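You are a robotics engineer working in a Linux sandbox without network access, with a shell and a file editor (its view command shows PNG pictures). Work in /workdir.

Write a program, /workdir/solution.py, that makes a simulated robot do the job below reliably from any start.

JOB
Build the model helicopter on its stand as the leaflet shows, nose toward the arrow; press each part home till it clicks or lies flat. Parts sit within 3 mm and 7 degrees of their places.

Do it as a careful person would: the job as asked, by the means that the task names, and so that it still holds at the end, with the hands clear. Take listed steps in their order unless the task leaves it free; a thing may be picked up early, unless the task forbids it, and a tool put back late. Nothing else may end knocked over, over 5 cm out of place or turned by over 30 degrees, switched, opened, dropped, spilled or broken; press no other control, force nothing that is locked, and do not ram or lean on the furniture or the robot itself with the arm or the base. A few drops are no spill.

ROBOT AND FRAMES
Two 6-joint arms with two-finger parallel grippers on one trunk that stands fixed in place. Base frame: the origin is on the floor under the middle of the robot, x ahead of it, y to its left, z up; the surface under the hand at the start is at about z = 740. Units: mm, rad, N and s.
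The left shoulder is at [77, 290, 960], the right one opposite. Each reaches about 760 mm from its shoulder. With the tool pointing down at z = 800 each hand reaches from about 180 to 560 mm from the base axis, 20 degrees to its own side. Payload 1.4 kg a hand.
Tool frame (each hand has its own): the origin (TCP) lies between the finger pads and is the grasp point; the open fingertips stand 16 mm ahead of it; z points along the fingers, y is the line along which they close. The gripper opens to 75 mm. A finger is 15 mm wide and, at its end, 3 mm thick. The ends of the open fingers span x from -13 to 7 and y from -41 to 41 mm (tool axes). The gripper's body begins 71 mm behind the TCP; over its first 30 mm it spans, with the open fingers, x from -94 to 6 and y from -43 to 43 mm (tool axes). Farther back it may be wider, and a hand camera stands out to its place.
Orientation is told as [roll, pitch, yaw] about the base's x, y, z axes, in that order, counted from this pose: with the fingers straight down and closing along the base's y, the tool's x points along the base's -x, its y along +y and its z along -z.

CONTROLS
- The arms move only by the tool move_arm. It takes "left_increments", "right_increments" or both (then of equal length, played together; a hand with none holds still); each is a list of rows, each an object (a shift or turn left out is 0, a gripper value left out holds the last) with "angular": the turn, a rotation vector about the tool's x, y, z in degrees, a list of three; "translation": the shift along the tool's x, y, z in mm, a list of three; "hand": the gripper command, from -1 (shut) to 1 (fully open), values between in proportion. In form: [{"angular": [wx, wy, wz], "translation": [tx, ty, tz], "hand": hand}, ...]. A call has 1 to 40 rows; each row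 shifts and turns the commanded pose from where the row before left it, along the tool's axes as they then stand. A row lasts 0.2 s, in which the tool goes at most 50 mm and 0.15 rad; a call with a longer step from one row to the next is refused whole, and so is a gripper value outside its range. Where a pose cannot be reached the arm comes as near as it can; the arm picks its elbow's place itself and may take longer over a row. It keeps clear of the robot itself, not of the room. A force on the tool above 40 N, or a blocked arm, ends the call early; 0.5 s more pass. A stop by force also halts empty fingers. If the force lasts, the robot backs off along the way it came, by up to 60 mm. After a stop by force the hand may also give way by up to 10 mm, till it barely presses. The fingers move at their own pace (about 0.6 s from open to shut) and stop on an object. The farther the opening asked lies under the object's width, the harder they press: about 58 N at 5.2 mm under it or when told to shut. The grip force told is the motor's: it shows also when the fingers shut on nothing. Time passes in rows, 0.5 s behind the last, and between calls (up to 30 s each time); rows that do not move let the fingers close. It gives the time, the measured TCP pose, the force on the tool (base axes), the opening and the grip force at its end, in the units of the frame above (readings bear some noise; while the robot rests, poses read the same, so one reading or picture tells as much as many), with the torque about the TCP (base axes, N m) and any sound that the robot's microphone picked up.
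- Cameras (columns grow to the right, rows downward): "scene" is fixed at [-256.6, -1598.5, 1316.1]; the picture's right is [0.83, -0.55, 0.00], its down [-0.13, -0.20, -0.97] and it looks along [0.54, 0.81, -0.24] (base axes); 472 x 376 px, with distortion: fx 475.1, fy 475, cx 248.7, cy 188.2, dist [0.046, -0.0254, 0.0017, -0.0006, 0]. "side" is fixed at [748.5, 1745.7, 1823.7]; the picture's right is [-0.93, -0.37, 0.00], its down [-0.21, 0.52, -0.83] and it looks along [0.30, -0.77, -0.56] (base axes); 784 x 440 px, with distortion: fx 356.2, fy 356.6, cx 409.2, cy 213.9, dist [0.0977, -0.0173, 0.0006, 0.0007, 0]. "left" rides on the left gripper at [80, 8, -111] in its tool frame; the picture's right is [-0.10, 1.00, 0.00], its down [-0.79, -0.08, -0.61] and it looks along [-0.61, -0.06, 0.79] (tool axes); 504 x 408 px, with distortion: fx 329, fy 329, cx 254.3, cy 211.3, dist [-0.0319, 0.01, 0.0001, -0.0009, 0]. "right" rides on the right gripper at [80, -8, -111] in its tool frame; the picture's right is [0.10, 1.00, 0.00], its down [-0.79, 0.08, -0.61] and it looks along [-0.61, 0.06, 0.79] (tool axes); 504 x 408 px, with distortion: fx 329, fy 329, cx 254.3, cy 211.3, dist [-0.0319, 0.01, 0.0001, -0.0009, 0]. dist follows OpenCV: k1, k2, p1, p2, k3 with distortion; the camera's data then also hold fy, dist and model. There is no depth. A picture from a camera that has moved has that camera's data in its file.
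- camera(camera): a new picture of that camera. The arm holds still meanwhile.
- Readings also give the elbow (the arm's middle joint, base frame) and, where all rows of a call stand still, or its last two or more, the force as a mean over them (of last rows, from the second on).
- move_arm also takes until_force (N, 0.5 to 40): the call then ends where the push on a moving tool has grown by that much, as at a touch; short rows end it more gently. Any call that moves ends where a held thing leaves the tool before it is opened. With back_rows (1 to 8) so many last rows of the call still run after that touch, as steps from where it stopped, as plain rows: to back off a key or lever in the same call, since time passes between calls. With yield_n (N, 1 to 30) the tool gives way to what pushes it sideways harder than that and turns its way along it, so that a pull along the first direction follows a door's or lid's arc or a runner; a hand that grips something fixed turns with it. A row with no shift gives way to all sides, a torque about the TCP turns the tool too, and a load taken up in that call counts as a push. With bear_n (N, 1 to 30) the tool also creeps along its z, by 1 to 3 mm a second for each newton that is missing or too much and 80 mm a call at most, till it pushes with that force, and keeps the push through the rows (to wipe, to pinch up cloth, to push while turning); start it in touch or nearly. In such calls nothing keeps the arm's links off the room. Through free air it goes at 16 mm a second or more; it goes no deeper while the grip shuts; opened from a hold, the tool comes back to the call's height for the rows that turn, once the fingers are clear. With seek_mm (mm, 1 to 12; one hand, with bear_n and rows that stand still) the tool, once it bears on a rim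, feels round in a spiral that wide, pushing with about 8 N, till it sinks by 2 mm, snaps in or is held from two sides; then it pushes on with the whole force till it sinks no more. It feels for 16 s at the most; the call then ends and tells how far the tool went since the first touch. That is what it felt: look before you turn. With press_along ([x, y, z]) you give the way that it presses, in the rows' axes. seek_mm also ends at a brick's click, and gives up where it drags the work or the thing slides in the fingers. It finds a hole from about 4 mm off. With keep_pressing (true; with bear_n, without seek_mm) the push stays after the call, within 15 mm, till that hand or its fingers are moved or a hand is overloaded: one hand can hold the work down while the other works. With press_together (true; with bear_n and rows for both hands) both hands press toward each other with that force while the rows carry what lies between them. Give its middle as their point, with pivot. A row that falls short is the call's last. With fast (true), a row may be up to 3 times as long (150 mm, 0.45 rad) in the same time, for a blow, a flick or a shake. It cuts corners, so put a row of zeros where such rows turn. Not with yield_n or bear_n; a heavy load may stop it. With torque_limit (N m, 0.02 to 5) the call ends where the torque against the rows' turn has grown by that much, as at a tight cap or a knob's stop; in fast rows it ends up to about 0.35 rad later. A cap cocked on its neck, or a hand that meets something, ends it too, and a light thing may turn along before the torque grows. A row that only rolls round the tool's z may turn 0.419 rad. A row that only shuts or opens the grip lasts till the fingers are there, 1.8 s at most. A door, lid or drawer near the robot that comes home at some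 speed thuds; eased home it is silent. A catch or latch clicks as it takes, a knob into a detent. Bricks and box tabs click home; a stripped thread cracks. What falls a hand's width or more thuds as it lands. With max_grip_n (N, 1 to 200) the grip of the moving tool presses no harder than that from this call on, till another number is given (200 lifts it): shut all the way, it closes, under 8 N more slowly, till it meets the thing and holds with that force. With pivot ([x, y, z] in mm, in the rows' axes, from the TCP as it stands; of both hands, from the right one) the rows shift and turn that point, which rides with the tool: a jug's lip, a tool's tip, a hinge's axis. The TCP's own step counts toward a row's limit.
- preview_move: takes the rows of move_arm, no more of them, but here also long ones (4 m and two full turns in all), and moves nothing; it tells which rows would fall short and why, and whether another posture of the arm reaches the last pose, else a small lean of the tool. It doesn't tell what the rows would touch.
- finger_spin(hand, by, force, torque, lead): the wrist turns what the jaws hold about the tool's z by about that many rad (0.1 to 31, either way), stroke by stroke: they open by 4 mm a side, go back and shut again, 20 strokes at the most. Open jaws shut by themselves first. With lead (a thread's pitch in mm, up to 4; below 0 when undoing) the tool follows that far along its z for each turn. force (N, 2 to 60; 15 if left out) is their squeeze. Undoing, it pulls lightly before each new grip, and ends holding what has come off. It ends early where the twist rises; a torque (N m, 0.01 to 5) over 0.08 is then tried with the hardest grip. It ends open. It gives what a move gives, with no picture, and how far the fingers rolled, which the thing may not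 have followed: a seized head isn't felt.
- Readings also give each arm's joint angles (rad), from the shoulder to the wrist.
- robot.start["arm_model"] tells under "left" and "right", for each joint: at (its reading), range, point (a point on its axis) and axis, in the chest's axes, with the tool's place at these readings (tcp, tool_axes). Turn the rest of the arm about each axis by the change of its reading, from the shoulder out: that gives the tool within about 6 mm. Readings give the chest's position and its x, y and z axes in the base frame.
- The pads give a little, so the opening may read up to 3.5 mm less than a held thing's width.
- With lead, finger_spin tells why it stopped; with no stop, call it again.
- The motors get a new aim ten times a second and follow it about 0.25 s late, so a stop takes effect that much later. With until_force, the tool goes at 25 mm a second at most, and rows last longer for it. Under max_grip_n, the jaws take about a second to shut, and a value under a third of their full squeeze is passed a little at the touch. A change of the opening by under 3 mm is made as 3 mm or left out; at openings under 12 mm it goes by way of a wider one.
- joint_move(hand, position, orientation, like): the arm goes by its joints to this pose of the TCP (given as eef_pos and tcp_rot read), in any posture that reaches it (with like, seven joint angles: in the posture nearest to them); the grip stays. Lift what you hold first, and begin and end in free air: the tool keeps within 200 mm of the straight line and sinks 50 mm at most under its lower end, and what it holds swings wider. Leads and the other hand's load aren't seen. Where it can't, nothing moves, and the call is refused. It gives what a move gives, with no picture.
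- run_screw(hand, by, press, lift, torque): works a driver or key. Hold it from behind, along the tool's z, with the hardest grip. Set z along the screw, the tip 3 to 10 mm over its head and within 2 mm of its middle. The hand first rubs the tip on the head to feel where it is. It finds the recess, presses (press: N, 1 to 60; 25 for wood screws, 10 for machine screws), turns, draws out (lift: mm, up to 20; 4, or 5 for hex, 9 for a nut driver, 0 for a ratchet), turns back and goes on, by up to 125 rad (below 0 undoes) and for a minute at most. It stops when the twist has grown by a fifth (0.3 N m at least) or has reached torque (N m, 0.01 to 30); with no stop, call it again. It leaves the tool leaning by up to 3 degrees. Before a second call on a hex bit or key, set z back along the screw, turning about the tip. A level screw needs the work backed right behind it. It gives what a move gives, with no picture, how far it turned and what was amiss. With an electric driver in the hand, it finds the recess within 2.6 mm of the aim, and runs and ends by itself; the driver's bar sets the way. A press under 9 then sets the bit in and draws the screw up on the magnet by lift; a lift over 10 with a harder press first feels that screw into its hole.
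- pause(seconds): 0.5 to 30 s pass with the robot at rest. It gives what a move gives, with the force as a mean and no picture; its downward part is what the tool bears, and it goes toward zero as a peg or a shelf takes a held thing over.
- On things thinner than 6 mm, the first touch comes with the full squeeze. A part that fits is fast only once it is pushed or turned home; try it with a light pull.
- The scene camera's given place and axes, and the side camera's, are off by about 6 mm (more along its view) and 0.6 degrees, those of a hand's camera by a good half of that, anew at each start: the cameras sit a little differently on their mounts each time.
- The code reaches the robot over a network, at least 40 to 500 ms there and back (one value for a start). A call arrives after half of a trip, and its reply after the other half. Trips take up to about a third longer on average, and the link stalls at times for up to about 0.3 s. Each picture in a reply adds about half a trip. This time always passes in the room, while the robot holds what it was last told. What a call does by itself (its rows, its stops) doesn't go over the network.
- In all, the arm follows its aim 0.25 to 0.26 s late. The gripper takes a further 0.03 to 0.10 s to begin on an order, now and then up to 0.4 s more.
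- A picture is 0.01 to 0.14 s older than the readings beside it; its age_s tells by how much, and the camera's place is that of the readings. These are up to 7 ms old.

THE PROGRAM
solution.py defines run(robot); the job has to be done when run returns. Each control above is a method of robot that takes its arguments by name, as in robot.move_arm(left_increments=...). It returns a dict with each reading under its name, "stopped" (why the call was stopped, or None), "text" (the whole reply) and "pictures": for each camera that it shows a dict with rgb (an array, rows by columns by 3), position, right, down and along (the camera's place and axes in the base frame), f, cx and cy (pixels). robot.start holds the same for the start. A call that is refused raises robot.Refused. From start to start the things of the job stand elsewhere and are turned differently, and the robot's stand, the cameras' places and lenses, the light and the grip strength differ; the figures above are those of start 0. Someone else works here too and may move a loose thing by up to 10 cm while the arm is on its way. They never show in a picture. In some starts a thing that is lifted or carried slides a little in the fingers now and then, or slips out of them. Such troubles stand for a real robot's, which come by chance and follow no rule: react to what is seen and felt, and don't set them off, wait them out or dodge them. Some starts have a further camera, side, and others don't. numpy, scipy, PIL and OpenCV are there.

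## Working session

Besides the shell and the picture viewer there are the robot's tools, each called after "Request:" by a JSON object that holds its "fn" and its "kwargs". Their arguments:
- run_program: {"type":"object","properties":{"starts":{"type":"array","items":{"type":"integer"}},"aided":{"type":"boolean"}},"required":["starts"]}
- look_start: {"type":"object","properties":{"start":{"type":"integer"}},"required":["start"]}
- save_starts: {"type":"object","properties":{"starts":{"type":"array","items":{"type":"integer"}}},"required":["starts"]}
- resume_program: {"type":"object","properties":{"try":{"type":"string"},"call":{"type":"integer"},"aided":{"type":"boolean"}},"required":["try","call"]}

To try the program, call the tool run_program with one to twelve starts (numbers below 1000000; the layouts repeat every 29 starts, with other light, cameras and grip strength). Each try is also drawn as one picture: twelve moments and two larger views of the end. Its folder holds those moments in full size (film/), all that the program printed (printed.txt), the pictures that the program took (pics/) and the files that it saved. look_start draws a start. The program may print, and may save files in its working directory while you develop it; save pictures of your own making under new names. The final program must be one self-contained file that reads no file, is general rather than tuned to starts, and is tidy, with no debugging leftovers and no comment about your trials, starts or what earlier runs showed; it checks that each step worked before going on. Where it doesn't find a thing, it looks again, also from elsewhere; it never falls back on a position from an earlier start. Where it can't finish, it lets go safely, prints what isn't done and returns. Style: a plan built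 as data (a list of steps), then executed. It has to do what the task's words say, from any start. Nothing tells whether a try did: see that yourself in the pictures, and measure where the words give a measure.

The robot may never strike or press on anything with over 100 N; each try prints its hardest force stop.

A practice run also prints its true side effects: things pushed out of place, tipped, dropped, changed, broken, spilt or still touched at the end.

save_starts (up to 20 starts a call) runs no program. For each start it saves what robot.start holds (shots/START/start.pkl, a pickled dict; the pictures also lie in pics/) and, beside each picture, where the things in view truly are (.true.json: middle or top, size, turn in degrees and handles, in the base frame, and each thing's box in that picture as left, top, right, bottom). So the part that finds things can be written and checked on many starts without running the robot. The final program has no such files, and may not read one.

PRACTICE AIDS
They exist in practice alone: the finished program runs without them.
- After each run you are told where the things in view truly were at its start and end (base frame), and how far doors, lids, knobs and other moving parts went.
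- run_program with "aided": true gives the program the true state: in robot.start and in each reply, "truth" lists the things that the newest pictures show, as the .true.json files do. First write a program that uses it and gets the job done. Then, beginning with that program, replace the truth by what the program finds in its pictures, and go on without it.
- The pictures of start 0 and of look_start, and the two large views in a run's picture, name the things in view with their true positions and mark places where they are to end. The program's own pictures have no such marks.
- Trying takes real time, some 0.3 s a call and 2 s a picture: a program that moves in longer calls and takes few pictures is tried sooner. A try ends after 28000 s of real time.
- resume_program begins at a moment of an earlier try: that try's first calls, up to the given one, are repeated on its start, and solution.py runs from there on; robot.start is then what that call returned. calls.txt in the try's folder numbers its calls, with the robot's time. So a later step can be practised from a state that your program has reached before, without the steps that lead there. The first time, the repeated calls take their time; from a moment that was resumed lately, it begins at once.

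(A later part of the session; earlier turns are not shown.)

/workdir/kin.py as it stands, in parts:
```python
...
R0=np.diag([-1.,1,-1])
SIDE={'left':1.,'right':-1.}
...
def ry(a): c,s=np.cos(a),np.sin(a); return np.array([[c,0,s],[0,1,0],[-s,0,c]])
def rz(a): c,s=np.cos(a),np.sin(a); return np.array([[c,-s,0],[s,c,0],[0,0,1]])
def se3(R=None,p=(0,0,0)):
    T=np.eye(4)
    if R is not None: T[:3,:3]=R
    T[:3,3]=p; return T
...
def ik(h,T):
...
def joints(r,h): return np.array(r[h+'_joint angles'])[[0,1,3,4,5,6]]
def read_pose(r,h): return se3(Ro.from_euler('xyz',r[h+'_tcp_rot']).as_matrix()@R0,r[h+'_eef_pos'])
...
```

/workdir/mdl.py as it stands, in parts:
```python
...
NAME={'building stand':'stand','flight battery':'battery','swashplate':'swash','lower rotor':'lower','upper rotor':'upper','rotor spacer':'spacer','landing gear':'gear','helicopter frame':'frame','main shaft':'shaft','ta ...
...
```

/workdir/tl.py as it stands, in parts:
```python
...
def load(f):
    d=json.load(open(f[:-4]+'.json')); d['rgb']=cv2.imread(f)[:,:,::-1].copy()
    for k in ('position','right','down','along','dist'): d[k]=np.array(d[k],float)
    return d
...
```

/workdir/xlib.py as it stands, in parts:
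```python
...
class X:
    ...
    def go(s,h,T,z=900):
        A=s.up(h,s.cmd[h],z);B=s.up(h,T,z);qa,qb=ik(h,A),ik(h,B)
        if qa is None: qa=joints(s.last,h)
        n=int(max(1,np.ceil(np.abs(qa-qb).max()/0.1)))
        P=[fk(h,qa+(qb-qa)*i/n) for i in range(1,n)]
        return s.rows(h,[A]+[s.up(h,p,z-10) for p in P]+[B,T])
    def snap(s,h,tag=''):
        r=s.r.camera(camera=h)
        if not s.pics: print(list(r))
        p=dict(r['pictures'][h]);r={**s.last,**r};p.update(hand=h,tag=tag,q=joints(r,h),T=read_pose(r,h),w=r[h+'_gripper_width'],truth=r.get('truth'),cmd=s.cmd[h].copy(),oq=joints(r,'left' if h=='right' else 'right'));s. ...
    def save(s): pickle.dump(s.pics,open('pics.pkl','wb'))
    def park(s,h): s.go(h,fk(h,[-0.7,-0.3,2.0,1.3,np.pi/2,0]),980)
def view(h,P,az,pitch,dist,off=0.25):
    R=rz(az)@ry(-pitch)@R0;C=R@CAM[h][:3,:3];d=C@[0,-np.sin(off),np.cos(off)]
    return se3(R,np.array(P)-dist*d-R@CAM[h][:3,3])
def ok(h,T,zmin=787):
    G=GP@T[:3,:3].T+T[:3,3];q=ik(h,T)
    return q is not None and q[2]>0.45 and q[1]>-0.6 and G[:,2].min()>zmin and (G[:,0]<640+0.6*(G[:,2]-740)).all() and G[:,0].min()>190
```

```bash
cd /workdir; cat geo.py; cat mdl.py
```

```text
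import cv2
import numpy as np
from scipy.spatial import ConvexHull
from kin import *


def move(T, P):
    return np.asarray(P, float) @ T[:3, :3].T + T[:3, 3]


def unit(v):
    v = np.asarray(v, float)
    return v / np.maximum(np.linalg.norm(v, axis=-1, keepdims=True), 1e-12)


def twist(x):
    """Pose from a rotation vector x[:3] and a shift x[3:]."""
    return se3(cv2.Rodrigues(np.array(x[:3], float))[0], x[3:])


def untwist(T):
    return np.r_[Ro.from_matrix(T[:3, :3]).as_rotvec(), T[:3, 3]]


def box(x0, x1, y0, y1, z0, z1, bevel=0.0):
    mid = np.array([x0 + x1, y0 + y1, z0 + z1]) / 2
    half = np.abs([x1 - x0, y1 - y0, z1 - z0]) / 2 - bevel
    return np.array([mid + half * (i, j, k) for i in (-1, 1) for j in (-1, 1) for k in (-1, 1)])


def circle(r, z, x=0.0, y=0.0, n=24):
    a = np.arange(n) * 2 * np.pi / n
    r *= 1 + 0.5 * (1 - np.cos(np.pi / n))
    return np.c_[x + r * np.cos(a), y + r * np.sin(a), np.full(n, z)]


def rect(x0, x1, y0, y1, z):
    return np.array([[x0, y0, z], [x1, y0, z], [x1, y1, z], [x0, y1, z]], float)


def drum(r, z0, z1, x=0.0, y=0.0):
    return np.vstack([circle(r, z0, x, y), circle(r, z1, x, y)])


def rod(a, b, r):
    a, b = np.array(a, float), np.array(b, float)
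    w = unit(b - a)
    u = unit(np.cross(w, [0.0, 0.0, 1.0]))
    ring = circle(r, 0, n=12) @ np.array([u, np.cross(w, u), w])
    return np.vstack([a + ring, b + ring])


class Shape:
    """A rigid thing made of convex solids, with outlines drawn on their upper faces."""

    def __init__(self, solids, marks=(), step=1.5):
        self.vertices = np.vstack([v for v, _ in solids] + [v for v, _ in marks])
        self.solids, edges, skin, first = [], [], [], 0
        for index, (V, colour) in enumerate(solids):
            hull = ConvexHull(V)
            planes = hull.equations[np.unique(hull.equations.round(4), axis=0, return_index=True)[1]]
            mid = (V.min(0) + V.max(0)) / 2
            self.solids.append((planes, mid, np.linalg.norm(V - mid, axis=1).max(), V, colour))
            for f, (corners, neighbours) in enumerate(zip(hull.simplices, hull.neighbors)):
                n = hull.equations[f, :3]
                for k, g in enumerate(neighbours):
                    m = hull.equations[g, :3]
                    if g > f and n @ m < 0.9999:
                        edges.append((first + corners[k - 1], first + corners[k - 2], n, m, n @ m < 0.75, index))
            first += len(V)
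        up = np.array([0.0, 0.0, 1.0])
        for V, colour in marks:
            edges += [(first + k, first + (k + 1) % len(V), up, up, True, -1) for k in range(len(V))]
            first += len(V)
        self.marks = list(marks)
        a, b, n, m, sharp, owner = (np.array(column) for column in zip(*edges))
        length = np.linalg.norm(self.vertices[b] - self.vertices[a], axis=1)
        count = np.maximum(1, np.round(length / step)).astype(int)
        e = np.repeat(np.arange(len(a)), count)
        t = np.concatenate([(np.arange(c) + 0.5) / c for c in count])[:, None]
        self.ends, self.share = (a[e], b[e]), t
        self.point = self.vertices[a[e]] * (1 - t) + self.vertices[b[e]] * t
        self.tangent = unit(self.vertices[b[e]] - self.vertices[a[e]])
        self.n, self.m, self.sharp, self.owner, self.length = n[e], m[e], sharp[e], owner[e], (length / count)[e]

    def hit(self, eye, rays, grow=0.0):
        """Where eye + t * ray first enters the shape: t (inf for a miss), the solid and its face normal."""
        best, which, normal = np.full(len(rays), np.inf), np.full(len(rays), -1), np.zeros((len(rays), 3))
        way = unit(rays)
        for index, (planes, mid, radius, _, _) in enumerate(self.solids):
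            to = mid - eye
            near = np.flatnonzero(to @ to - (way @ to) ** 2 < (radius + 2 * abs(grow)) ** 2)
            if not len(near):
                continue
            rate = rays[near] @ planes[:, :3].T
            t = (grow - planes[:, 3] - planes[:, :3] @ eye) / np.where(np.abs(rate) < 1e-9, 1e-9, rate)
            entries = np.where(rate < 0, t, -np.inf)
            face, enter = entries.argmax(1), entries.max(1)
            good = (enter < np.where(rate >= 0, t, np.inf).min(1)) & (enter > 0) & (enter < best[near])
            k = near[good]
            best[k], which[k], normal[k] = enter[good], index, planes[face[good], :3]
        return best, which, normal


class Picture:
    """A hand camera's picture, freed of distortion."""

    def __init__(self, data):
        self.K = np.array([[data["f"], 0, data["cx"]], [0, data.get("fy", data["f"]), data["cy"]], [0, 0, 1]])
        self.f, self.c = np.diag(self.K)[:2], self.K[:2, 2]
        self.size = np.array(data["rgb"].shape[1::-1])
        maps = cv2.initUndistortRectifyMap(self.K, np.array(data.get("dist", [0] * 5), float), None, self.K,
                                           tuple(self.size), cv2.CV_32FC1)
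        self.rgb = cv2.remap(data["rgb"].astype(np.float32), *maps, cv2.INTER_CUBIC, borderMode=cv2.BORDER_REPLICATE)
        self.smooth = cv2.GaussianBlur(self.rgb, (0, 0), 0.6)

    def project(self, X):
        return X[..., :2] / np.maximum(X[..., 2:], 1.0) * self.f + self.c

    def rays(self, uv):
        return np.c_[(np.asarray(uv, float) - self.c) / self.f, np.ones(len(uv))]

    def inside(self, uv, border=3):
        return ((uv > border) & (uv < self.size - 1 - border)).all(-1)


def sample(image, uv):
    uv = uv.astype(np.float32)
    return cv2.remap(image, uv[..., 0], uv[..., 1], cv2.INTER_LINEAR, borderMode=cv2.BORDER_REPLICATE)


def visible_edges(pic, shape, T, others=()):
    """Edge samples of a shape at pose T (camera frame) that the picture should show."""
    eye = inv(T)[:3, 3]
    back = eye - shape.point
    a, b = (back * shape.n).sum(1) > 0, (back * shape.m).sum(1) > 0
    k = np.flatnonzero((a != b) | (shape.sharp & a & b))
    X = move(T, shape.point[k])
    keep = (X[:, 2] > 30) & pic.inside(pic.project(X))
    k, X = k[keep], X[keep]
    keep = shape.hit(eye, -back[k], -0.15)[0] > 0.999
    for other, pose, grow in others:
        keep &= other.hit(inv(pose)[:3, 3], X @ pose[:3, :3], grow)[0] > 0.999
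    return k[keep], (a != b)[k[keep]]
from geo import *
D=dict(
 st=dict(l=89.7,w=51.7,h=11.7,rx=18,ry=34,rg=3.5,rw=3,rh=19,sx0=56.5,sx1=61,sw=5,sh=17,a0=-47,a1=-69,a2=-83,aw=3.3,ah=8.5,ay=7),
 ge=dict(x0=-55.5,x1=55.5,y=34,r=3,px=38,py=15,pc=0,pz0=20,pz1=28,gx=28,gc=0,gr=2.7,lx=31,ky=27,kz=18,lz=23,lr=2.2),
 fr=dict(x0=-107,x1=-40,x2=107,w0=23.5,w1=16,h=8,t0=-97,t1=-43,tw=20,th=13,i0=-93,i1=-46,iw=12.5,c=4,m=29,mr=13,mi=10.3,mh=16,br=7,bh=36,bi=3.6,rc=63.5,rl=11.5,rw=14.5,rh=14,rt=3,tc=92,tl=11.5,tw2=11.5,th2=18,tt=3),
 mo=dict(r=9.5,z0=3,z1=26,pr=4.3,z2=35,r0=9.3),
 sh=dict(r=3,z0=24,z1=29,gr=23.3,hr=6.5,hz=37,top=107),
 ta=dict(bl=8,bw=8,bh=30,bz=22,r=2.6,end=122,f0=89,fu0=106,fu1=115,fu=50,fd0=101,fd1=110,fd=0,fb=108,h0=60,h2=74,h3=82,hw=20,hz=25),
 ro=dict(r=8,h=14,z=11,i=3.3,x1=34,w0=2.3,w1=11.5,w2=7.5,l=134,t=0.7,p=0.15,s=0,z2=11,p2=0.1,xr=8),
 fl=dict(r=8,h=18,z=13,rr=1.2,w0=56,w1=72,wr=3.3),
 ca=dict(x=46.5,w0=23.5,h0=43,w1=23.5,h1=43,w2=23,h2=39,w3=21,h3=33,w4=16,h4=23,w5=9,h5=14,w6=2,h6=7,b4=0,b5=1,b6=4,e=2.6),
 ba=dict(l=22.6,w=11.6,h=17.6),re=dict(l=7.7,w=10.7,h=17.7,a=4.5,b=5),sw=dict(r=12.4,h=11.9,i=3.3),sp=dict(r=7.4,h=17.9,i=3.6),bl=dict(l=24.6,w=19.6,h=29.6,i=3.5))
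D['ru']=dict(D['ro'])
class NS:
    def __init__(s,d): s.__dict__.update(d)
def parts(D,name):
    if name=='stand':
        d=NS(D['st']);S=[(box(-d.l,d.l,-d.w,d.w,0,d.h),'slate')]
        for s in (-1,1):
            for t in (-1,1):
                S+=[(box(-d.rx,d.rx,s*d.ry+t*d.rg,s*d.ry+t*(d.rg+d.rw),d.h,d.rh),'dark'),(box(t*d.sx0,t*d.sx1,s*d.ry-d.sw,s*d.ry+d.sw,d.h,d.sh),'dark')]
        A=[(d.a0,d.aw),(d.a1,d.aw),(d.a1,d.ah),(d.a2,0),(d.a1,-d.ah),(d.a1,-d.aw),(d.a0,-d.aw)]
        return S,[(np.c_[A,[12.0]*7]+[0,d.ay,0],'yellow')]
    if name=='gear':
        d=NS(D['ge']);S=[(box(d.pc-d.px,d.pc+d.px,-d.py,d.py,d.pz0,d.pz1),'white')]
        for s in (-1,1):
            S+=[(rod((d.x0,s*d.y,3),(d.x1,s*d.y,3),d.r),'white'),(drum(d.gr,d.pz1,33,d.gc+s*d.gx),'white')]
            for t in (-1,1): S+=[(rod((t*d.lx,s*d.y,3),(t*d.lx,s*d.ky,d.kz),d.lr),'white'),(rod((t*d.lx,s*d.ky,d.kz),(t*d.lx,s*14,d.lz),d.lr),'white')]
        return S,[]
    if name=='frame':
        d=NS(D['fr']);S=[(box(d.x0,d.x1,-d.w0,d.w0,0,d.h),'dark'),(box(d.x1,d.x2,-d.w1,d.w1,0,d.h),'dark'),(box(d.t0,d.t1,-d.tw,d.tw,d.h,d.th),'dark'),
          (drum(d.mr,d.h,d.mh,d.c-d.m),'metal'),(drum(d.mr,d.h,d.mh,d.c+d.m),'metal'),(drum(d.br,d.h,d.bh,d.c),'metal'),
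          (box(d.rc-d.rl,d.rc+d.rl,-d.rw,d.rw,d.h,d.rh),'metal'),(box(d.tc-d.tl,d.tc+d.tl,-d.tw2,d.tw2,d.h,d.th2),'metal')]
        return S,[(rect(d.i0,d.i1,-d.iw,d.iw,d.th),'dark'),(circle(d.mi,d.mh,d.c-d.m),'dark'),(circle(d.mi,d.mh,d.c+d.m),'dark'),(circle(d.bi,d.bh,d.c),'dark'),
          (rect(d.rc-d.rl+d.rt,d.rc+d.rl-d.rt,d.rt-d.rw,d.rw-d.rt,d.rh),'dark'),(rect(d.tc-d.tl+d.tt,d.tc+d.tl-d.tt,d.tt-d.tw2,d.tw2-d.tt,d.th2),'dark')]
    if name=='motor':
        d=NS(D['mo']);return [(drum(d.r0,0,d.z0),'dark'),(drum(d.r,d.z0,d.z1),'metal'),(drum(d.pr,d.z1,d.z2),'gold')],[]
    if name=='shaft':
        d=NS(D['sh']);return [(drum(d.r,0,d.z0),'metal'),(drum(d.gr,d.z0,d.z1),'white'),(drum(d.hr,d.z1,d.hz),'white'),(drum(d.r,d.hz,d.top),'metal')],[]
    if name=='tail':
        d=NS(D['ta'])
        fin=lambda P:np.array([[x,y,z] for x,z in P for y in (-.7,.7)])
        return [(box(-d.bl,d.bl,-d.bw,d.bw,0,d.bh),'dark'),(rod((d.bl,0,d.bz),(d.end,0,d.bz),d.r),'metal'),(fin([(d.f0,d.bz),(d.fu0,d.fu),(d.fu1,d.fu),(d.fb,d.bz)]),'red'),(fin([(d.f0,d.bz),(d.fd0,d.fd),(d.fd1,d.fd),(d.fb,d.bz)]),'red'),
           (np.array([[x,y,d.hz+z] for x,y in [(d.h0,0),(d.h2,d.hw),(d.h3,d.hw),(d.h3,-d.hw),(d.h2,-d.hw)] for z in (-.7,.7)]),'red')],[]
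    if name in('lower','upper'):
        d=NS(D[KEY[name]]);c='dark' if name=='lower' else 'red';S=[(drum(d.r,0,d.h),c)];p=d.p
        for s in (-1,1): S.append((np.array([[s*x,s*(y+o),zz+pp*y+z] for x,w,o,zz,pp in ((7.5,d.w0,0,d.z,p),(d.x1,d.w1,0,d.z,p),(d.l,d.w2,d.s,d.z2,d.p2)) for y in (-w,w) for z in (-.7,.7)]),c))
        return S,[(circle(d.i,d.h),'dark')]
    if name=='flybar':
        d=NS(D['fl']);return [(drum(d.r,0,d.h),'metal')]+[x for s in (-1,1) for x in ((rod((s*7,0,d.z),(s*d.w0,0,d.z),d.rr),'metal'),(rod((s*d.w0,0,d.z),(s*d.w1,0,d.z),d.wr),'dark'))],[]
    if name=='canopy':
        d=NS(D['ca']);a=np.linspace(0,np.pi,15);V=[]
        for i,x in enumerate((d.x,25,8,-9,-26,-39,-d.x)):
            w,h,b=D['ca'][f'w{i}'],D['ca'][f'h{i}'],D['ca'].get(f'b{i}',0)
            V.append(np.c_[np.full(15,x),w*np.sign(np.cos(a))*np.abs(np.cos(a))**(2/d.e),b+(h-b)*np.abs(np.sin(a))**(2/d.e)])
        return [(np.vstack(V),'red')],[]
    if name=='battery': d=NS(D['ba']);return [(box(-d.l,d.l,-d.w,d.w,0,d.h),'blue')],[]
    if name=='receiver': d=NS(D['re']);return [(box(-d.l,d.l,-d.w,d.w,0,d.h),'green')],[(rect(-d.a,d.a,-d.b,d.b,18.),'dark')]
    if name=='swash': d=NS(D['sw']);return [(drum(d.r,0,d.h),'blue')],[(circle(d.i,d.h),'dark')]
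    if name=='spacer': d=NS(D['sp']);return [(drum(d.r,0,d.h),'gold')],[(circle(d.i,d.h),'dark')]
    if name=='block': d=NS(D['bl']);return [(box(-d.l,d.l,-d.w,d.w,0,d.h),'brown')],[(circle(d.i,d.h),'dark')]
KEY=dict(stand='st',gear='ge',frame='fr',motor='mo',shaft='sh',tail='ta',lower='ro',upper='ru',flybar='fl',canopy='ca',battery='ba',receiver='re',swash='sw',spacer='sp',block='bl')
NAME={'building stand':'stand','flight battery':'battery','swashplate':'swash','lower rotor':'lower','upper rotor':'upper','rotor spacer':'spacer','landing gear':'gear','helicopter frame':'frame','main shaft':'shaft','tail boom':'tail','shaft block':'block','motor':'motor','receiver':'receiver','canopy':'canopy','flybar':'flybar'}
def draw(pic,items,k=2,col=(255,0,255),roi=None):
    im=cv2.resize((255*(np.clip(pic.rgb[:,:,::-1],0,255)/255)**.75).astype(np.uint8),None,fx=k,fy=k,interpolation=cv2.INTER_CUBIC)
    for i,(s,T) in enumerate(items):
        idx,_=visible_edges(pic,s,T,[(a,b,0) for j,(a,b) in enumerate(items) if j!=i])
        for u in pic.project(move(T,s.point[idx])): cv2.circle(im,tuple(((u+.5)*k*16-8).astype(int)),10,col,-1,cv2.LINE_AA,4)
    if roi is not None: x,y,w,h=[int(v*k) for v in roi];im=im[y:y+h,x:x+w]
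    return im[::-1,::-1].copy()
```

```bash
cd /workdir; cat cal0.py; cat ba.py; cat tl.py; cat ov.py
```

```text
from tl import *
from mdl import *
from scipy.optimize import least_squares
np.set_printoptions(precision=2,suppress=True,linewidth=200)
L=allpics()
CAM={'left':twist([-0.4959,-0.5483,1.603,80.1,8.2,-110.8]),'right':twist([-0.5327,-0.4844,1.4168,80.4,-7.9,-112.2])}
for p in L:
    rep=se3(np.array([p['right'],p['down'],p['along']]).T,p['position']);rep[:3,:3]=Ro.from_matrix(rep[:3,:3]).as_matrix()
    q=ik(p['hand'],rep@inv(CAM[p['hand']]));p['q0']=p['q'];p['q']=p['q'] if q is None else q
def grav(q):
    a=q[1];b=q[1]+q[2]-np.pi/2-0.24;c=q[1]+q[2]+q[3]-np.pi
    t4=-np.sin(c);t3=np.cos(b)+0.3*t4;t2=np.sin(a)+0.6*t3
    return np.array([0,t2,t3,t4,np.cos(c)*np.sin(q[4]-np.pi/2),0])
def campose(p,x): return fk(p['hand'],p['q']+x[:6]+x[12:18]*grav(p['q']))@CAM[p['hand']]@twist(x[6:12])
if __name__=='__main__':
  for h in SIDE:
    obs=[]
    for p in L:
        if p['hand']!=h: continue
        pic=Picture(p);r,g,b=cv2.split(pic.smooth+1)
        ms={'blue':(b>1.4*r)&(b>1.15*g),'green':(g>1.2*r)&(g>1.2*b),'yellow':(g>.75*r)&(b<.45*g)&(g>120),'gold':(b<.3*g)&(g<.75*r)&(g>.45*r)}
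        C=campose(p,np.zeros(18))
        for t in p['truth']:
            n=NAME.get(t['name']);m={'swash':'blue','battery':'blue','receiver':'green','stand':'yellow','spacer':'gold'}.get(n)
            if not m: continue
            P=np.array(t['centre'],float)
            if n=='stand': P+=[0,60,3]
            X=move(inv(C),P);u=pic.project(X)
            if X[2]<50 or not pic.inside(u,25): continue
            k,lab,st,cen=cv2.connectedComponentsWithStats(cv2.morphologyEx(ms[m].astype(np.uint8),cv2.MORPH_CLOSE,np.ones((3,3))))
            c=[i for i in range(1,k) if np.linalg.norm(cen[i]-u)<55 and st[i,4]>120*(329/X[2])**2]
            if c: obs.append((p,P,cen[max(c,key=lambda i:st[i,4])],pic))
    def res(x): return np.r_[np.ravel([pic.project(move(inv(campose(p,x)),P))-u for p,P,u,pic in obs]),x[6:9]/0.003,x[9:12]/1.5,x[12:]/0.01,np.ravel([(fk(h,p['q']+x[:6]+x[12:18]*grav(p['q']))-fk(h,p['q']))[:3,3]/2 for p,_,_,_ in obs])]
    x=np.zeros(18);print(h,len(obs),np.median(np.abs(res(x))))
    for fs in (8,2): x=least_squares(res,x,loss='cauchy',f_scale=fs,x_scale=[.01]*9+[3]*3+[.01]*6).x
    r=res(x);print(np.degrees(x[:6]),np.degrees(x[6:9]),x[9:12],np.degrees(x[12:]),np.percentile(np.abs(r),[50,70,80]))
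    np.save(f'cal_{h}.npy',x)
import sys,os,copy
from cal0 import *
import mdl
def finger(w,s):
    V=[[x,y,z] for x,y,z in [(7,0,16),(-9,0,16),(7,3,16),(-9,3,16),(7,0,-62),(7,34,-62),(-75,0,-62),(-75,30,-62),(7,12,-10)]]
    return np.array([[x,s*(w/2+y),z] for x,y,z in V],float)
def hand(w): return Shape([(finger(w,1),'dark'),(finger(w,-1),'dark'),(box(-100,8,-90,90,-100,-58),'dark')],step=50)
def truth_pose(t):
    n=NAME[t['name']];c=np.array(t['centre'],float);R=rz(np.radians(t['yaw']))
    if n=='shaft': R=rz(np.radians(189))
    if n in('motor','shaft'): R=R@ry(np.radians(t['tilt']));return se3(R,c-R@[0,0,t['size'][2]/2])
    if n=='tail': R=R@rx(t.get('roll',1)*np.radians(t['tilt']));return se3(R,c-R@[57,0,25])
    return se3(R,[c[0],c[1],740])
def find(pic,shape,T,others,reach):
    k,sil=visible_edges(pic,shape,T,others)
    if len(k)<4: return None
    X=move(T,shape.point[k]);uv=pic.project(X);d=pic.project(X+shape.tangent[k]@T[:3,:3].T)-uv;t=unit(d);n=t[:,::-1]*[1,-1]
    s=np.arange(-reach-1.5,reach+1.51,0.5)
    P=uv[:,None]+s[:,None]*n[:,None]
    I=sum(sample(pic.smooth,P+a*t[:,None]) for a in (-1,0,1))/3
    g=np.linalg.norm(I[:,2:]-I[:,:-2],axis=2);s=s[1:-1];lum=(I[:,2:]+I[:,:-2]).mean(2)/2
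    peak=(g[:,1:-1]>=g[:,2:])&(g[:,1:-1]>g[:,:-2]);rel=(g/(lum+25))[:,1:-1]
    sc=peak*rel/(rel+0.15)*np.exp(-0.5*(s[1:-1]/(0.7*reach))**2);j=sc.argmax(1)+1;i=np.arange(len(k))
    a,b,c=g[i,j-1],g[i,j],g[i,j+1];off=s[j]+0.25*(a-c)/np.minimum(a-2*b+c,-1e-6)
    r=rel[i,j-1]*peak[i,j-1];w=r*r/(r*r+0.08**2)*np.minimum(np.linalg.norm(d,axis=1)*shape.length[k]/3,1)
    return k,X,n,np.clip(off,-reach-1,reach+1),w
def jac(pic,X,n):
    a=n*pic.f/X[:,2:];return np.c_[a,-(a*X[:,:2]).sum(1)/X[:,2]]
def skew(v): return np.array([[0,-v[2],v[1]],[v[2],0,-v[0]],[-v[1],v[0],0]])
if __name__=='__main__':
    use=[i for i,p in enumerate(L) if p['tag'] not in('grip',) and i!=20]
    pics={i:Picture(L[i]) for i in use};H={i:hand(L[i]['w']) for i in use}
    if os.path.exists('state.pkl'): D,C,O,xs=pickle.load(open('state.pkl','rb'))
    else:
        D=mdl.D;xs={h:np.load(f'cal_{h}.npy') for h in SIDE};C={i:campose(L[i],xs[L[i]['hand']]) for i in use};O={}
    for k,v in mdl.D.items():
        for a in v: D.setdefault(k,{}).setdefault(a,v[a])
    exec(os.environ.get('SET',''))
    seen={};O0={}
    for i in use:
        seen[i]=[]
        for t in L[i]['truth']:
            if t['name'] not in NAME or t['centre'][2]==750: continue
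            key=(NAME[t['name']],)+tuple(t['centre'][:2]);O0[key]=truth_pose(t);O.setdefault(key,O0[key]);seen[i].append(key)
    keys=list(O0);FIX={'st':['l','w'],'fr':['x0','x2'],'ro':['l'],'ru':['l'],'ca':['x']}
    free=[(k,a) for k in D for a in D[k] if a not in FIX.get(k,[])]
    for reach,dims in eval(sys.argv[1]):
        S={n:Shape(*parts(D,n),step=2) for n in KEY};dV={}
        for n in KEY:
            dV[n]=[]
            for j,(k,a) in enumerate(free):
                if k==KEY[n] and dims:
                    E=copy.deepcopy(D);E[k][a]+=0.01;so,ma=parts(E,n);dV[n].append((j,(np.vstack([v for v,_ in so+ma])-S[n].vertices)/0.01))
        nc,no=len(use)*6,len(keys)*6;N=nc+no+len(free);A=np.zeros((N,N));b=np.zeros(N);stats={}
        for ci,i in enumerate(use):
            p=L[i];pic=pics[i];Ci=inv(C[i]);tool=inv(CAM[p['hand']]@twist(xs[p['hand']][6:12]))
            vis=[k for k in seen[i] if 40<(Ci@O[k])[2,3]<450 and pic.inside(pic.project((Ci@O[k])[:3,3]),-120)]
            for key in vis:
                n=key[0];T=Ci@O[key];f=find(pic,S[n],T,[(H[i],tool,2.5)]+[(S[k[0]],Ci@O[k],0) for k in vis if k!=key],reach)
                if f is None: continue
                k,X,nr,off,w=f;w=w/(1+(off/(0.35*reach))**2)/0.5**2/4
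                g=jac(pic,X,nr);gp=g@T[:3,:3];P=S[n].point[k];a0,a1=S[n].ends;sh=S[n].share[k]
                J=np.c_[-np.cross(X,g),-g,np.cross(P,gp),gp,np.array([(gp*(d[a0[k]]*(1-sh)+d[a1[k]]*sh)).sum(1) for j,d in dV[n]]).reshape(-1,len(k)).T]
                idx=np.r_[ci*6+np.arange(6),nc+keys.index(key)*6+np.arange(6),[nc+no+j for j,d in dV[n]]].astype(int)
                A[np.ix_(idx,idx)]+=J.T@(J*w[:,None]);b[idx]+=J.T@(w*off);stats.setdefault(n,[]).append(np.abs(off))
            e=untwist(Ci@campose(p,xs[p['hand']]));W=1/np.array([.012]*3+[2.5]*3)**2;s=slice(ci*6,ci*6+6);A[s,s]+=np.diag(W);b[s]+=W*e
        info={i:A[c*6:c*6+6,c*6:c*6+6].copy() for c,i in enumerate(use)}
        for j,key in enumerate(keys):
            e=untwist(inv(O[key])@O0[key]);s=slice(nc+j*6,nc+j*6+6)
            sg=[.05]*3+[2]*3 if key[0] in('motor','shaft','tail') else [.0003,.0003,.005,.35,.35,.02]
            if key[0] in('frame','gear','canopy'): sg[3]=.6
            W=1/np.array(sg)**2;A[s,s]+=np.diag(W);b[s]+=W*e
        A[nc+no:,nc+no:]+=np.eye(len(free))*1.
        x=np.linalg.solve(A,b)
        for ci,i in enumerate(use): C[i]=C[i]@twist(x[ci*6:ci*6+6])
        for j,key in enumerate(keys): O[key]=O[key]@twist(x[nc+j*6:nc+j*6+6])
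        for j,(k,a) in enumerate(free): D[k][a]+=x[nc+no+j]
        out=[]
        for h in SIDE:
            I=[i for i in use if L[i]['hand']==h];W={i:np.linalg.cholesky(np.linalg.inv(np.linalg.inv(info[i])+np.diag([.002]*3+[.4]*3)**2)).T for i in I}
            res=lambda y:np.r_[np.ravel([W[i]@untwist(inv(C[i])@campose(L[i],y)) for i in I]),y[6:9]/.01,y[9:12]/4,y[12:]/.03]
            xs[h]=least_squares(res,xs[h],loss='cauchy',x_scale=[.01]*9+[3]*3+[.01]*6,max_nfev=5).x;out.append(np.median(np.abs(res(xs[h]))))
        print(reach,dims,np.array(out),' '.join(f'{n}:{np.median(np.concatenate(v)):.2f}' for n,v in stats.items()),flush=True)
    pickle.dump((D,C,O,xs),open('state.pkl','wb'));pickle.dump((info,seen),open('info.pkl','wb'))
import json,cv2,numpy as np,glob
def load(f):
    d=json.load(open(f[:-4]+'.json')); d['rgb']=cv2.imread(f)[:,:,::-1].copy()
    for k in ('position','right','down','along','dist'): d[k]=np.array(d[k],float)
    return d
def ray(c,uv):
    K=np.array([[c['f'],0,c['cx']],[0,c['fy'],c['cy']],[0,0,1]])
    p=cv2.undistortPoints(np.array(uv,float).reshape(-1,1,2),K,c['dist']).reshape(-1,2)
    return p[:,:1]*c['right']+p[:,1:]*c['down']+c['along']
def proj(c,P):
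    K=np.array([[c['f'],0,c['cx']],[0,c['fy'],c['cy']],[0,0,1]])
    Q=(np.asarray(P,float).reshape(-1,3)-c['position'])@np.array([c['right'],c['down'],c['along']]).T
    x=Q[:,0]/Q[:,2];y=Q[:,1]/Q[:,2];r2=x*x+y*y;k1,k2,p1,p2,k3=c['dist']
    g=1+k1*r2+k2*r2*r2
    return np.stack([c['f']*(x*g+2*p1*x*y+p2*(r2+2*x*x))+c['cx'],c['fy']*(y*g+p1*(r2+2*y*y)+2*p2*x*y)+c['cy']],1)
def tri(obs):
    A=np.zeros((3,3));b=np.zeros(3)
    for c,uv in obs:
        d=ray(c,uv)[0];d/=np.linalg.norm(d);M=np.eye(3)-np.outer(d,d);A+=M;b+=M@c['position']
    return np.linalg.solve(A,b)
def mont(ims,n):
    ims=list(ims)
    while len(ims)%n: ims.append(np.zeros_like(ims[0]))
    return np.vstack([np.hstack(ims[i:i+n]) for i in range(0,len(ims),n)])
import pickle
def allpics():
    A=pickle.load(open('runs/009_start0/pics.pkl','rb'))[:40];B=pickle.load(open('runs/010_start0/pics.pkl','rb'))
    return A+B+pickle.load(open('runs/011_start0/pics.pkl','rb'))
def crop(p,x0,y0,w,h,k,label=''):
    im=cv2.resize(p['rgb'][::-1,::-1,::-1][y0:y0+h,x0:x0+w],None,fx=k,fy=k,interpolation=cv2.INTER_CUBIC)
    im=(255*(im/255.)**0.7).astype(np.uint8);cv2.putText(im,str(label),(5,20),0,.6,(0,0,0),2);return im
from ba import *
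D,C,O,xs=pickle.load(open('state.pkl','rb'));info,seen=pickle.load(open('info.pkl','rb'))
S={n:Shape(*parts(D,n),step=1.2) for n in KEY};ims=[]
k,w,h,cols=eval(sys.argv[2])
for i in eval(sys.argv[1]):
    i,x,y=i if isinstance(i,tuple) else (i,252,h/2+10)
    pic=Picture(L[i]);it=[(S[key[0]],inv(C[i])@O[key]) for key in seen[i]]
    im=draw(pic,it,k,(255,0,255),(int(x-w/2),int(y-h/2),w,h));cv2.putText(im,str(i),(5,20),0,.6,(0,0,0),2);ims.append(im)
cv2.imwrite('v/a.png',mont(ims,cols))
```

```bash
cd /workdir; python3 - <<'E'
import json,glob,pickle
from mdl import NAME
import collections
for s in (0,1,2,3,20):
    seen={}
    for f in glob.glob(f'shots/{s}/pics/*.true.json'):
        d=json.load(open(f))
        for t in (d if isinstance(d,list) else d.get('things',d)):
            seen[(t['name'],tuple(t.get('centre',t.get('top',[0]))))]=t
    print(s)
    for k,t in seen.items():
        if t['name'] not in NAME or s==0: print('  ',{a:b for a,b in t.items() if a!='box'})
D,C,O,xs=pickle.load(open('state.pkl','rb'))
for k,v in D.items(): print(k,{a:round(float(b),2) for a,b in v.items()})
E
```

```text
0
   {'name': 'building stand', 'centre': [475.0, -10.0, 749.0], 'size': [180.0, 104.0, 19.0], 'yaw': -90.0, 'tilt': 0, 'foot_top_z': [740.0, 759.0]}
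   {'name': 'flight battery', 'centre': [559.0, 420.0, 749.0], 'size': [46.0, 24.0, 18.0], 'yaw': -98.0, 'tilt': 0, 'foot_top_z': [740.0, 758.0]}
   {'name': 'swashplate', 'centre': [281.0, -204.0, 746.0], 'size': [25.0, 25.0, 12.0], 'yaw': 137.0, 'tilt': 0, 'foot_top_z': [740.0, 752.0]}
   {'name': 'lower rotor', 'centre': [628.0, 119.0, 747.0], 'size': [268.0, 26.0, 14.0], 'yaw': -93.0, 'tilt': 0, 'foot_top_z': [740.0, 754.0]}
   {'name': 'rotor spacer', 'centre': [568.0, 37.0, 749.0], 'size': [15.0, 15.0, 18.0], 'yaw': -140.0, 'tilt': 0, 'foot_top_z': [740.0, 758.0]}
   {'name': 'upper rotor', 'centre': [649.0, -174.0, 747.0], 'size': [268.0, 26.0, 14.0], 'yaw': -93.0, 'tilt': 0, 'foot_top_z': [740.0, 754.0]}
   {'name': 'landing gear', 'centre': [357.0, 197.0, 757.0], 'size': [111.0, 74.0, 34.0], 'yaw': 132.0, 'tilt': 0, 'foot_top_z': [740.0, 774.0]}
   {'name': 'helicopter frame', 'centre': [526.0, 211.0, 758.0], 'size': [214.0, 47.0, 36.0], 'yaw': -80.0, 'tilt': 0, 'foot_top_z': [740.0, 776.0]}
   {'name': 'motor', 'centre': [346.0, -267.0, 749.0], 'size': [19.0, 19.0, 35.0], 'yaw': 82.0, 'tilt': 90, 'foot_top_z': [740.0, 759.0]}
   {'name': 'motor', 'centre': [475.0, -350.0, 749.0], 'size': [19.0, 19.0, 35.0], 'yaw': 86.0, 'tilt': 90, 'foot_top_z': [740.0, 759.0]}
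   {'name': 'main shaft', 'centre': [566.0, -383.0, 756.0], 'size': [48.0, 48.0, 107.0], 'yaw': 164.0, 'tilt': 105, 'foot_top_z': [715.0, 798.0]}
   {'name': 'receiver', 'centre': [551.0, -151.0, 749.0], 'size': [16.0, 22.0, 18.0], 'yaw': 91.0, 'tilt': 0, 'foot_top_z': [740.0, 758.0]}
   {'name': 'tail boom', 'centre': [410.0, -190.0, 757.0], 'size': [130.0, 40.0, 50.0], 'yaw': 169.0, 'tilt': 90, 'foot_top_z': [728.0, 786.0]}
   {'name': 'canopy', 'centre': [473.0, 423.0, 761.0], 'size': [93.0, 47.0, 43.0], 'yaw': 73.0, 'tilt': 0, 'foot_top_z': [740.0, 783.0]}
   {'name': 'flybar', 'centre': [346.0, -20.0, 749.0], 'size': [144.0, 16.0, 18.0], 'yaw': 119.0, 'tilt': 0, 'foot_top_z': [740.0, 758.0]}
   {'name': 'shaft block', 'centre': [572.0, -280.0, 755.0], 'size': [50.0, 40.0, 30.0], 'yaw': -90.0, 'tilt': 0, 'foot_top_z': [740.0, 770.0]}
1
   {'name': 'dust cover', 'centre': [265.0, -650.0, 779.0], 'size': [169.0, 109.0, 78.0], 'yaw': -90.0, 'tilt': 0, 'foot_top_z': [740.0, 818.0]}
   {'name': 'new comb', 'centre': [426.0, -655.0, 756.0], 'size': [84.0, 45.0, 8.0], 'yaw': -90.0, 'tilt': 0, 'foot_top_z': [752.0, 760.0]}
2
3
20
   {'name': 'dust cover', 'centre': [315.0, -700.0, 779.0], 'size': [169.0, 109.0, 78.0], 'yaw': -90.0, 'tilt': 0, 'foot_top_z': [740.0, 818.0]}
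st {'l': 89.7, 'w': 51.7, 'h': 11.07, 'rx': 15.63, 'ry': 34.06, 'rg': 4.11, 'rw': 3.41, 'rh': 18.39, 'sx0': 57.17, 'sx1': 61.75, 'sw': 5.75, 'sh': 16.29, 'a0': -46.35, 'a1': -68.38, 'a2': -85.53, 'aw': 3.14, 'ah': 8.68, 'ay': 6.07}
ge {'x0': -54.99, 'x1': 55.18, 'y': 34.08, 'r': 2.91, 'px': 37.93, 'py': 14.85, 'pc': 0.05, 'pz0': 18.65, 'pz1': 27.31, 'gx': 28.1, 'gc': 0.13, 'gr': 2.71, 'lx': 30.08, 'ky': 27.39, 'kz': 16.85, 'lz': 22.01, 'lr': 2.15}
fr {'x0': -107.0, 'x1': -41.21, 'x2': 107.0, 'w0': 23.28, 'w1': 16.0, 'h': 7.67, 't0': -94.85, 't1': -41.15, 'tw': 20.04, 'th': 12.35, 'i0': -91.68, 'i1': -44.23, 'iw': 12.92, 'c': 5.05, 'm': 29.12, 'mr': 12.7, 'mi': 9.77, 'mh': 15.98, 'br': 6.94, 'bh': 35.04, 'bi': 3.27, 'rc': 65.24, 'rl': 11.47, 'rw': 14.42, 'rh': 12.32, 'rt': 2.93, 'tc': 93.82, 'tl': 11.41, 'tw2': 11.35, 'th2': 15.25, 'tt': 2.89}
mo {'r': 9.5, 'z0': 3.0, 'z1': 26.0, 'pr': 4.3, 'z2': 35.0, 'r0': 9.3}
sh {'r': 3.0, 'z0': 24.0, 'z1': 29.0, 'gr': 23.3, 'hr': 6.5, 'hz': 37.0, 'top': 107.0}
ta {'bl': 8.0, 'bw': 8.0, 'bh': 30.0, 'bz': 22.0, 'r': 2.6, 'end': 122.0, 'f0': 89.0, 'fu0': 106.0, 'fu1': 115.0, 'fu': 50.0, 'fd0': 101.0, 'fd1': 110.0, 'fd': 0.0, 'fb': 108.0, 'h0': 60.0, 'h2': 74.0, 'h3': 82.0, 'hw': 20.0, 'hz': 25.0}
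ro {'r': 8.83, 'h': 13.37, 'z': 10.54, 'i': 3.05, 'x1': 35.0, 'w0': 3.74, 'w1': 10.7, 'w2': 6.93, 'l': 134.0, 't': 0.7, 'p': 0.12, 's': 4.84, 'z2': 10.38, 'p2': 0.12, 'xr': 8.0}
fl {'r': 7.75, 'h': 17.1, 'z': 12.85, 'rr': 0.48, 'w0': 58.01, 'w1': 71.84, 'wr': 3.28}
ca {'x': 46.5, 'w0': 23.38, 'h0': 43.04, 'w1': 22.97, 'h1': 43.68, 'w2': 23.14, 'h2': 40.3, 'w3': 23.68, 'h3': 33.7, 'w4': 18.64, 'h4': 23.59, 'w5': 10.93, 'h5': 13.58, 'w6': 2.99, 'h6': 3.98, 'b4': 0.03, 'b5': -0.12, 'b6': -0.28, 'e': 3.16}
ba {'l': 22.55, 'w': 11.36, 'h': 16.77}
re {'l': 7.7, 'w': 10.7, 'h': 17.7, 'a': 4.5, 'b': 5.0}
sw {'r': 12.4, 'h': 11.9, 'i': 3.3}
sp {'r': 7.37, 'h': 17.04, 'i': 3.14}
bl {'l': 24.6, 'w': 19.6, 'h': 29.6, 'i': 3.5}
ru {'r': 8.0, 'h': 14.0, 'z': 11.0, 'i': 3.3, 'x1': 34.0, 'w0': 2.3, 'w1': 11.5, 'w2': 7.5, 'l': 134.0, 't': 0.7, 'p': 0.15, 's': 0.0, 'z2': 11.0, 'p2': 0.1, 'xr': 8.0}
```

View /workdir/start0/pics/000_side.png

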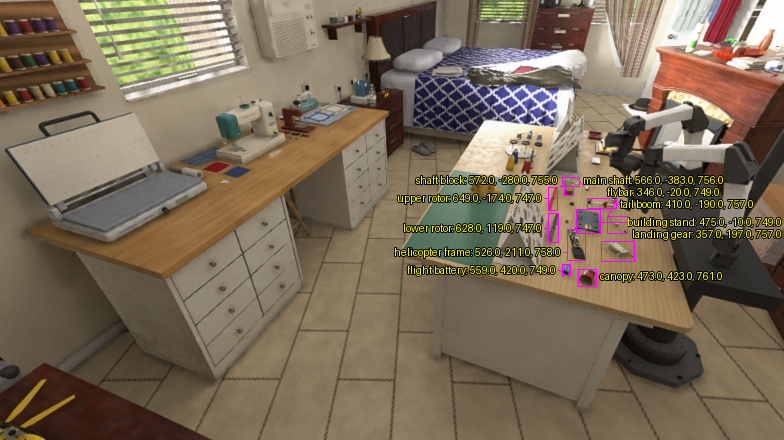

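```bash
cd /workdir; cat > e3.py <<'E'
def run(robot):
    t0=time.time()
    x=X(robot);st=[t for t in robot.start['truth'] if t['name']=='building stand'][0]['centre']
    for h in SIDE:
        for c in (h,):
            p=dict(robot.start['pictures'][c]);r=robot.start;p.update(hand=h,tag='start',q=joints(r,h),T=read_pose(r,h),w=r[h+'_gripper_width'],truth=r['truth']);x.pics.append(p)
    x.park('right')
    for h,s in SIDE.items():
        for (px,py,pz,yaw,pitch) in [(240,130,980,0,0),(390,110,970,0,0),(490,110,950,-10,12),(490,400,950,10,12),(390,430,970,0,0),(240,440,980,0,0)]:
            T=se3(rz(s*np.radians(yaw))@ry(-np.radians(pitch))@R0,[px,s*py,pz]);assert ik(h,T) is not None
            x.go(h,T,940);x.snap(h,'survey')
        a0=np.arctan2(st[1]-300*s,st[0]-60);C=[]
        for az in range(-100,101,20):
            for pitch in (-25,-10,5,20,35):
                for d in (260,320):
                    T=view(h,st,a0+np.radians(az),np.radians(pitch),d)
                    if ok(h,T,875) and abs(ik(h,T)[5])<1.9 and abs(ik(h,T)[3])<1.4: C.append((T,ik(h,T)))
        ch=[C[len(C)//2]]
        while len(ch)<6: ch.append(max(C,key=lambda c:min(np.linalg.norm(c[1]-d[1]) for d in ch)))
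        ch.sort(key=lambda c:c[1][5])
        for (T,q),w in zip(ch,(1,.3,-.3,-.7,.3,1)):
            x.go(h,T,925);x.last=robot.move_arm(**{h+'_increments':[{'hand':w},{},{}]});x.snap(h,'stand')
        x.park(h)
    x.save();print('time',x.last['time'],time.time()-t0)
E
cat kin.py xlib.py e3.py > solution.py
```

```text
(no output)
```

Request:
{"fn": "run_program", "kwargs": {"starts": [0,1,2,20], "aided": true}}

```text
start 0: the program ran to its end; ended at 97 s after 63 calls; force stops 0; side effects: none; picture: runs/012_start0/film.png
truly, at the start (base frame, mm): building stand middle [475.0, -10.0, 749.0], turned -90.0 degrees; flight battery middle [559.0, 420.0, 749.0], turned -98.0 degrees; swashplate middle [281.0, -204.0, 746.0], turned 137.0 degrees; lower rotor middle [628.0, 119.0, 747.0], turned -93.0 degrees; rotor spacer middle [568.0, 37.0, 749.0], turned -140.0 degrees; upper rotor middle [649.0, -174.0, 747.0], turned -93.0 degrees; landing gear middle [357.0, 197.0, 757.0], turned 132.0 degrees; helicopter frame middle [526.0, 211.0, 758.0], turned -80.0 degrees; motor middle [346.0, -267.0, 749.0], turned 82.0 degrees; motor middle [475.0, -350.0, 749.0], turned 86.0 degrees; main shaft middle [566.0, -383.0, 756.0], turned 164.0 degrees; receiver middle [551.0, -151.0, 749.0], turned 91.0 degrees; tail boom middle [410.0, -190.0, 757.0], turned 169.0 degrees; canopy middle [473.0, 423.0, 761.0], turned 73.0 degrees; flybar middle [346.0, -20.0, 749.0], turned 119.0 degrees; shaft block middle [572.0, -280.0, 755.0], turned -90.0 degrees
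truly, at the end (base frame, mm): building stand middle [475.0, -10.0, 749.0], turned -90.0 degrees; flight battery middle [559.0, 420.0, 749.0], turned -98.0 degrees; swashplate middle [281.0, -204.0, 746.0], turned 137.0 degrees; lower rotor middle [628.0, 119.0, 747.0], turned -93.0 degrees; rotor spacer middle [568.0, 37.0, 749.0], turned -140.0 degrees; upper rotor middle [649.0, -174.0, 747.0], turned -93.0 degrees; landing gear middle [357.0, 197.0, 757.0], turned 132.0 degrees; helicopter frame middle [526.0, 211.0, 758.0], turned -80.0 degrees; motor middle [346.0, -267.0, 749.0], turned 82.0 degrees; motor middle [475.0, -350.0, 749.0], turned 86.0 degrees; main shaft middle [566.0, -383.0, 756.0], turned 164.0 degrees; receiver middle [551.0, -151.0, 749.0], turned 91.0 degrees; tail boom middle [410.0, -190.0, 757.0], turned 169.0 degrees; canopy middle [473.0, 423.0, 761.0], turned 73.0 degrees; flybar middle [346.0, -20.0, 749.0], turned 119.0 degrees; dust cover middle [265.0, -750.0, 779.0], turned -90.0 degrees
time 96.5 125.94979667663574

start 1: the program ran to its end; ended at 92 s after 63 calls; force stops 0; side effects: none; picture: runs/012_start1/film.png
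truly, at the start (base frame, mm): building stand middle [487.0, 53.0, 749.0], turned 87.0 degrees; flight battery middle [570.0, 496.0, 749.0], turned 40.0 degrees; swashplate middle [575.0, -311.0, 746.0], turned -176.0 degrees; lower rotor middle [627.0, 225.0, 747.0], turned -90.0 degrees; upper rotor middle [643.0, -89.0, 747.0], turned -89.0 degrees; landing gear middle [443.0, 284.0, 757.0], turned -59.0 degrees; helicopter frame middle [560.0, 332.0, 758.0], turned -94.0 degrees; motor middle [435.0, -106.0, 749.0], turned -14.0 degrees; motor middle [421.0, -220.0, 749.0], turned 170.0 degrees; main shaft middle [496.0, -149.0, 756.0], turned -132.0 degrees; receiver middle [508.0, -240.0, 749.0], turned 19.0 degrees; tail boom middle [343.0, 124.0, 757.0], turned 119.0 degrees; canopy middle [378.0, 434.0, 761.0], turned 25.0 degrees; flybar middle [586.0, 103.0, 749.0], turned -91.0 degrees; dust cover middle [265.0, -650.0, 779.0], turned -90.0 degrees; new comb middle [426.0, -655.0, 756.0], turned -90.0 degrees
truly, at the end (base frame, mm): building stand middle [487.0, 53.0, 749.0], turned 87.0 degrees; flight battery middle [570.0, 496.0, 749.0], turned 40.0 degrees; swashplate middle [575.0, -311.0, 746.0], turned -176.0 degrees; lower rotor middle [627.0, 225.0, 747.0], turned -90.0 degrees; rotor spacer middle [448.0, -268.0, 749.0], turned -50.0 degrees; upper rotor middle [643.0, -89.0, 747.0], turned -89.0 degrees; landing gear middle [443.0, 284.0, 757.0], turned -59.0 degrees; helicopter frame middle [560.0, 332.0, 758.0], turned -94.0 degrees; motor middle [435.0, -106.0, 749.0], turned -14.0 degrees; motor middle [421.0, -220.0, 749.0], turned 170.0 degrees; main shaft middle [496.0, -149.0, 756.0], turned -132.0 degrees; receiver middle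 [508.0, -240.0, 749.0], turned 19.0 degrees; tail boom middle [343.0, 124.0, 757.0], turned 119.0 degrees; canopy middle [378.0, 434.0, 761.0], turned 25.0 degrees; flybar middle [586.0, 103.0, 749.0], turned -91.0 degrees; dust cover middle [265.0, -650.0, 779.0], turned -90.0 degrees
time 91.8 121.05315780639648

start 2: the program ran to its end; ended at 116 s after 63 calls; force stops 0; side effects: none; picture: runs/012_start2/film.png
truly, at the start (base frame, mm): building stand middle [385.0, 79.0, 749.0], turned 47.0 degrees; flight battery middle [394.0, 509.0, 749.0], turned -70.0 degrees; swashplate middle [280.0, -193.0, 746.0], turned 14.0 degrees; lower rotor middle [627.0, 175.0, 747.0], turned -90.0 degrees; rotor spacer middle [511.0, 20.0, 749.0], turned -97.0 degrees; upper rotor middle [644.0, -117.0, 747.0], turned -92.0 degrees; landing gear middle [314.0, 279.0, 757.0], turned -175.0 degrees; helicopter frame middle [549.0, 238.0, 758.0], turned -100.0 degrees; motor middle [458.0, -68.0, 749.0], turned -64.0 degrees; motor middle [588.0, -37.0, 749.0], turned 139.0 degrees; main shaft middle [533.0, -238.0, 756.0], turned -3.0 degrees; receiver middle [314.0, -302.0, 749.0], turned 97.0 degrees; tail boom middle [569.0, -326.0, 757.0], turned -26.0 degrees; canopy middle [569.0, 514.0, 761.0], turned 110.0 degrees; flybar middle [391.0, -136.0, 749.0], turned -5.0 degrees; shaft block middle [572.0, -230.0, 755.0], turned -90.0 degrees
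truly, at the end (base frame, mm): building stand middle [385.0, 79.0, 749.0], turned 47.0 degrees; flight battery middle [394.0, 509.0, 749.0], turned -70.0 degrees; swashplate middle [280.0, -193.0, 746.0], turned 14.0 degrees; lower rotor middle [627.0, 175.0, 747.0], turned -90.0 degrees; rotor spacer middle [511.0, 20.0, 749.0], turned -97.0 degrees; upper rotor middle [644.0, -117.0, 747.0], turned -92.0 degrees; landing gear middle [314.0, 279.0, 757.0], turned -175.0 degrees; helicopter frame middle [549.0, 238.0, 758.0], turned -100.0 degrees; motor middle [458.0, -68.0, 749.0], turned -64.0 degrees; motor middle [588.0, -37.0, 749.0], turned 139.0 degrees; main shaft middle [533.0, -238.0, 756.0], turned -3.0 degrees; receiver middle [314.0, -302.0, 749.0], turned 97.0 degrees; tail boom middle [569.0, -326.0, 757.0], turned -26.0 degrees; canopy middle [569.0, 514.0, 761.0], turned 110.0 degrees; flybar middle [391.0, -136.0, 749.0], turned -5.0 degrees; dust cover middle [265.0, -700.0, 779.0], turned -90.0 degrees
time 116.2 148.51969575881958

start 20: the program ran to its end; ended at 129 s after 63 calls; force stops 0; side effects: none; picture: runs/012_start20/film.png
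truly, at the start (base frame, mm): building stand middle [385.0, 88.0, 749.0], turned 161.0 degrees; flight battery middle [608.0, 243.0, 749.0], turned 149.0 degrees; swashplate middle [603.0, -362.0, 746.0], turned 61.0 degrees; lower rotor middle [672.0, 242.0, 747.0], turned -93.0 degrees; rotor spacer middle [652.0, 22.0, 749.0], turned 162.0 degrees; upper rotor middle [679.0, -107.0, 747.0], turned -2.0 degrees; landing gear middle [395.0, 261.0, 757.0], turned -7.0 degrees; helicopter frame middle [587.0, 54.0, 758.0], turned -84.0 degrees; motor middle [497.0, -73.0, 749.0], turned -135.0 degrees; motor middle [440.0, -235.0, 749.0], turned 12.0 degrees; main shaft middle [712.0, -221.0, 799.0], turned -99.0 degrees; receiver middle [513.0, -147.0, 749.0], turned -55.0 degrees; tail boom middle [538.0, -244.0, 765.0], turned -85.0 degrees; canopy middle [403.0, 478.0, 761.0], turned 69.0 degrees; flybar middle [384.0, -80.0, 749.0], turned 2.0 degrees; dust cover middle [315.0, -700.0, 779.0], turned -90.0 degrees
truly, at the end (base frame, mm): building stand middle [385.0, 88.0, 749.0], turned 161.0 degrees; flight battery middle [608.0, 243.0, 749.0], turned 149.0 degrees; swashplate middle [603.0, -362.0, 746.0], turned 61.0 degrees; lower rotor middle [672.0, 242.0, 747.0], turned -93.0 degrees; rotor spacer middle [652.0, 22.0, 749.0], turned 162.0 degrees; upper rotor middle [679.0, -107.0, 747.0], turned -2.0 degrees; landing gear middle [395.0, 261.0, 757.0], turned -7.0 degrees; helicopter frame middle [587.0, 54.0, 758.0], turned -84.0 degrees; motor middle [497.0, -73.0, 749.0], turned -135.0 degrees; motor middle [440.0, -235.0, 749.0], turned 12.0 degrees; main shaft middle [712.0, -221.0, 799.0], turned -99.0 degrees; receiver middle [513.0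, -147.0, 749.0], turned -55.0 degrees; tail boom middle [538.0, -244.0, 765.0], turned -85.0 degrees; canopy middle [403.0, 478.0, 761.0], turned 69.0 degrees; flybar middle [384.0, -80.0, 749.0], turned 2.0 degrees; dust cover middle [315.0, -700.0, 779.0], turned -90.0 degrees
time 128.7 155.08809542655945
```

```bash
ls /workdir/runs
```

```text
002_start1
004_start0
005_start0
006_start0
007_start0
008_start0
009_start0
010_start0
011_start0
012_start0
012_start1
012_start2
012_start20
```

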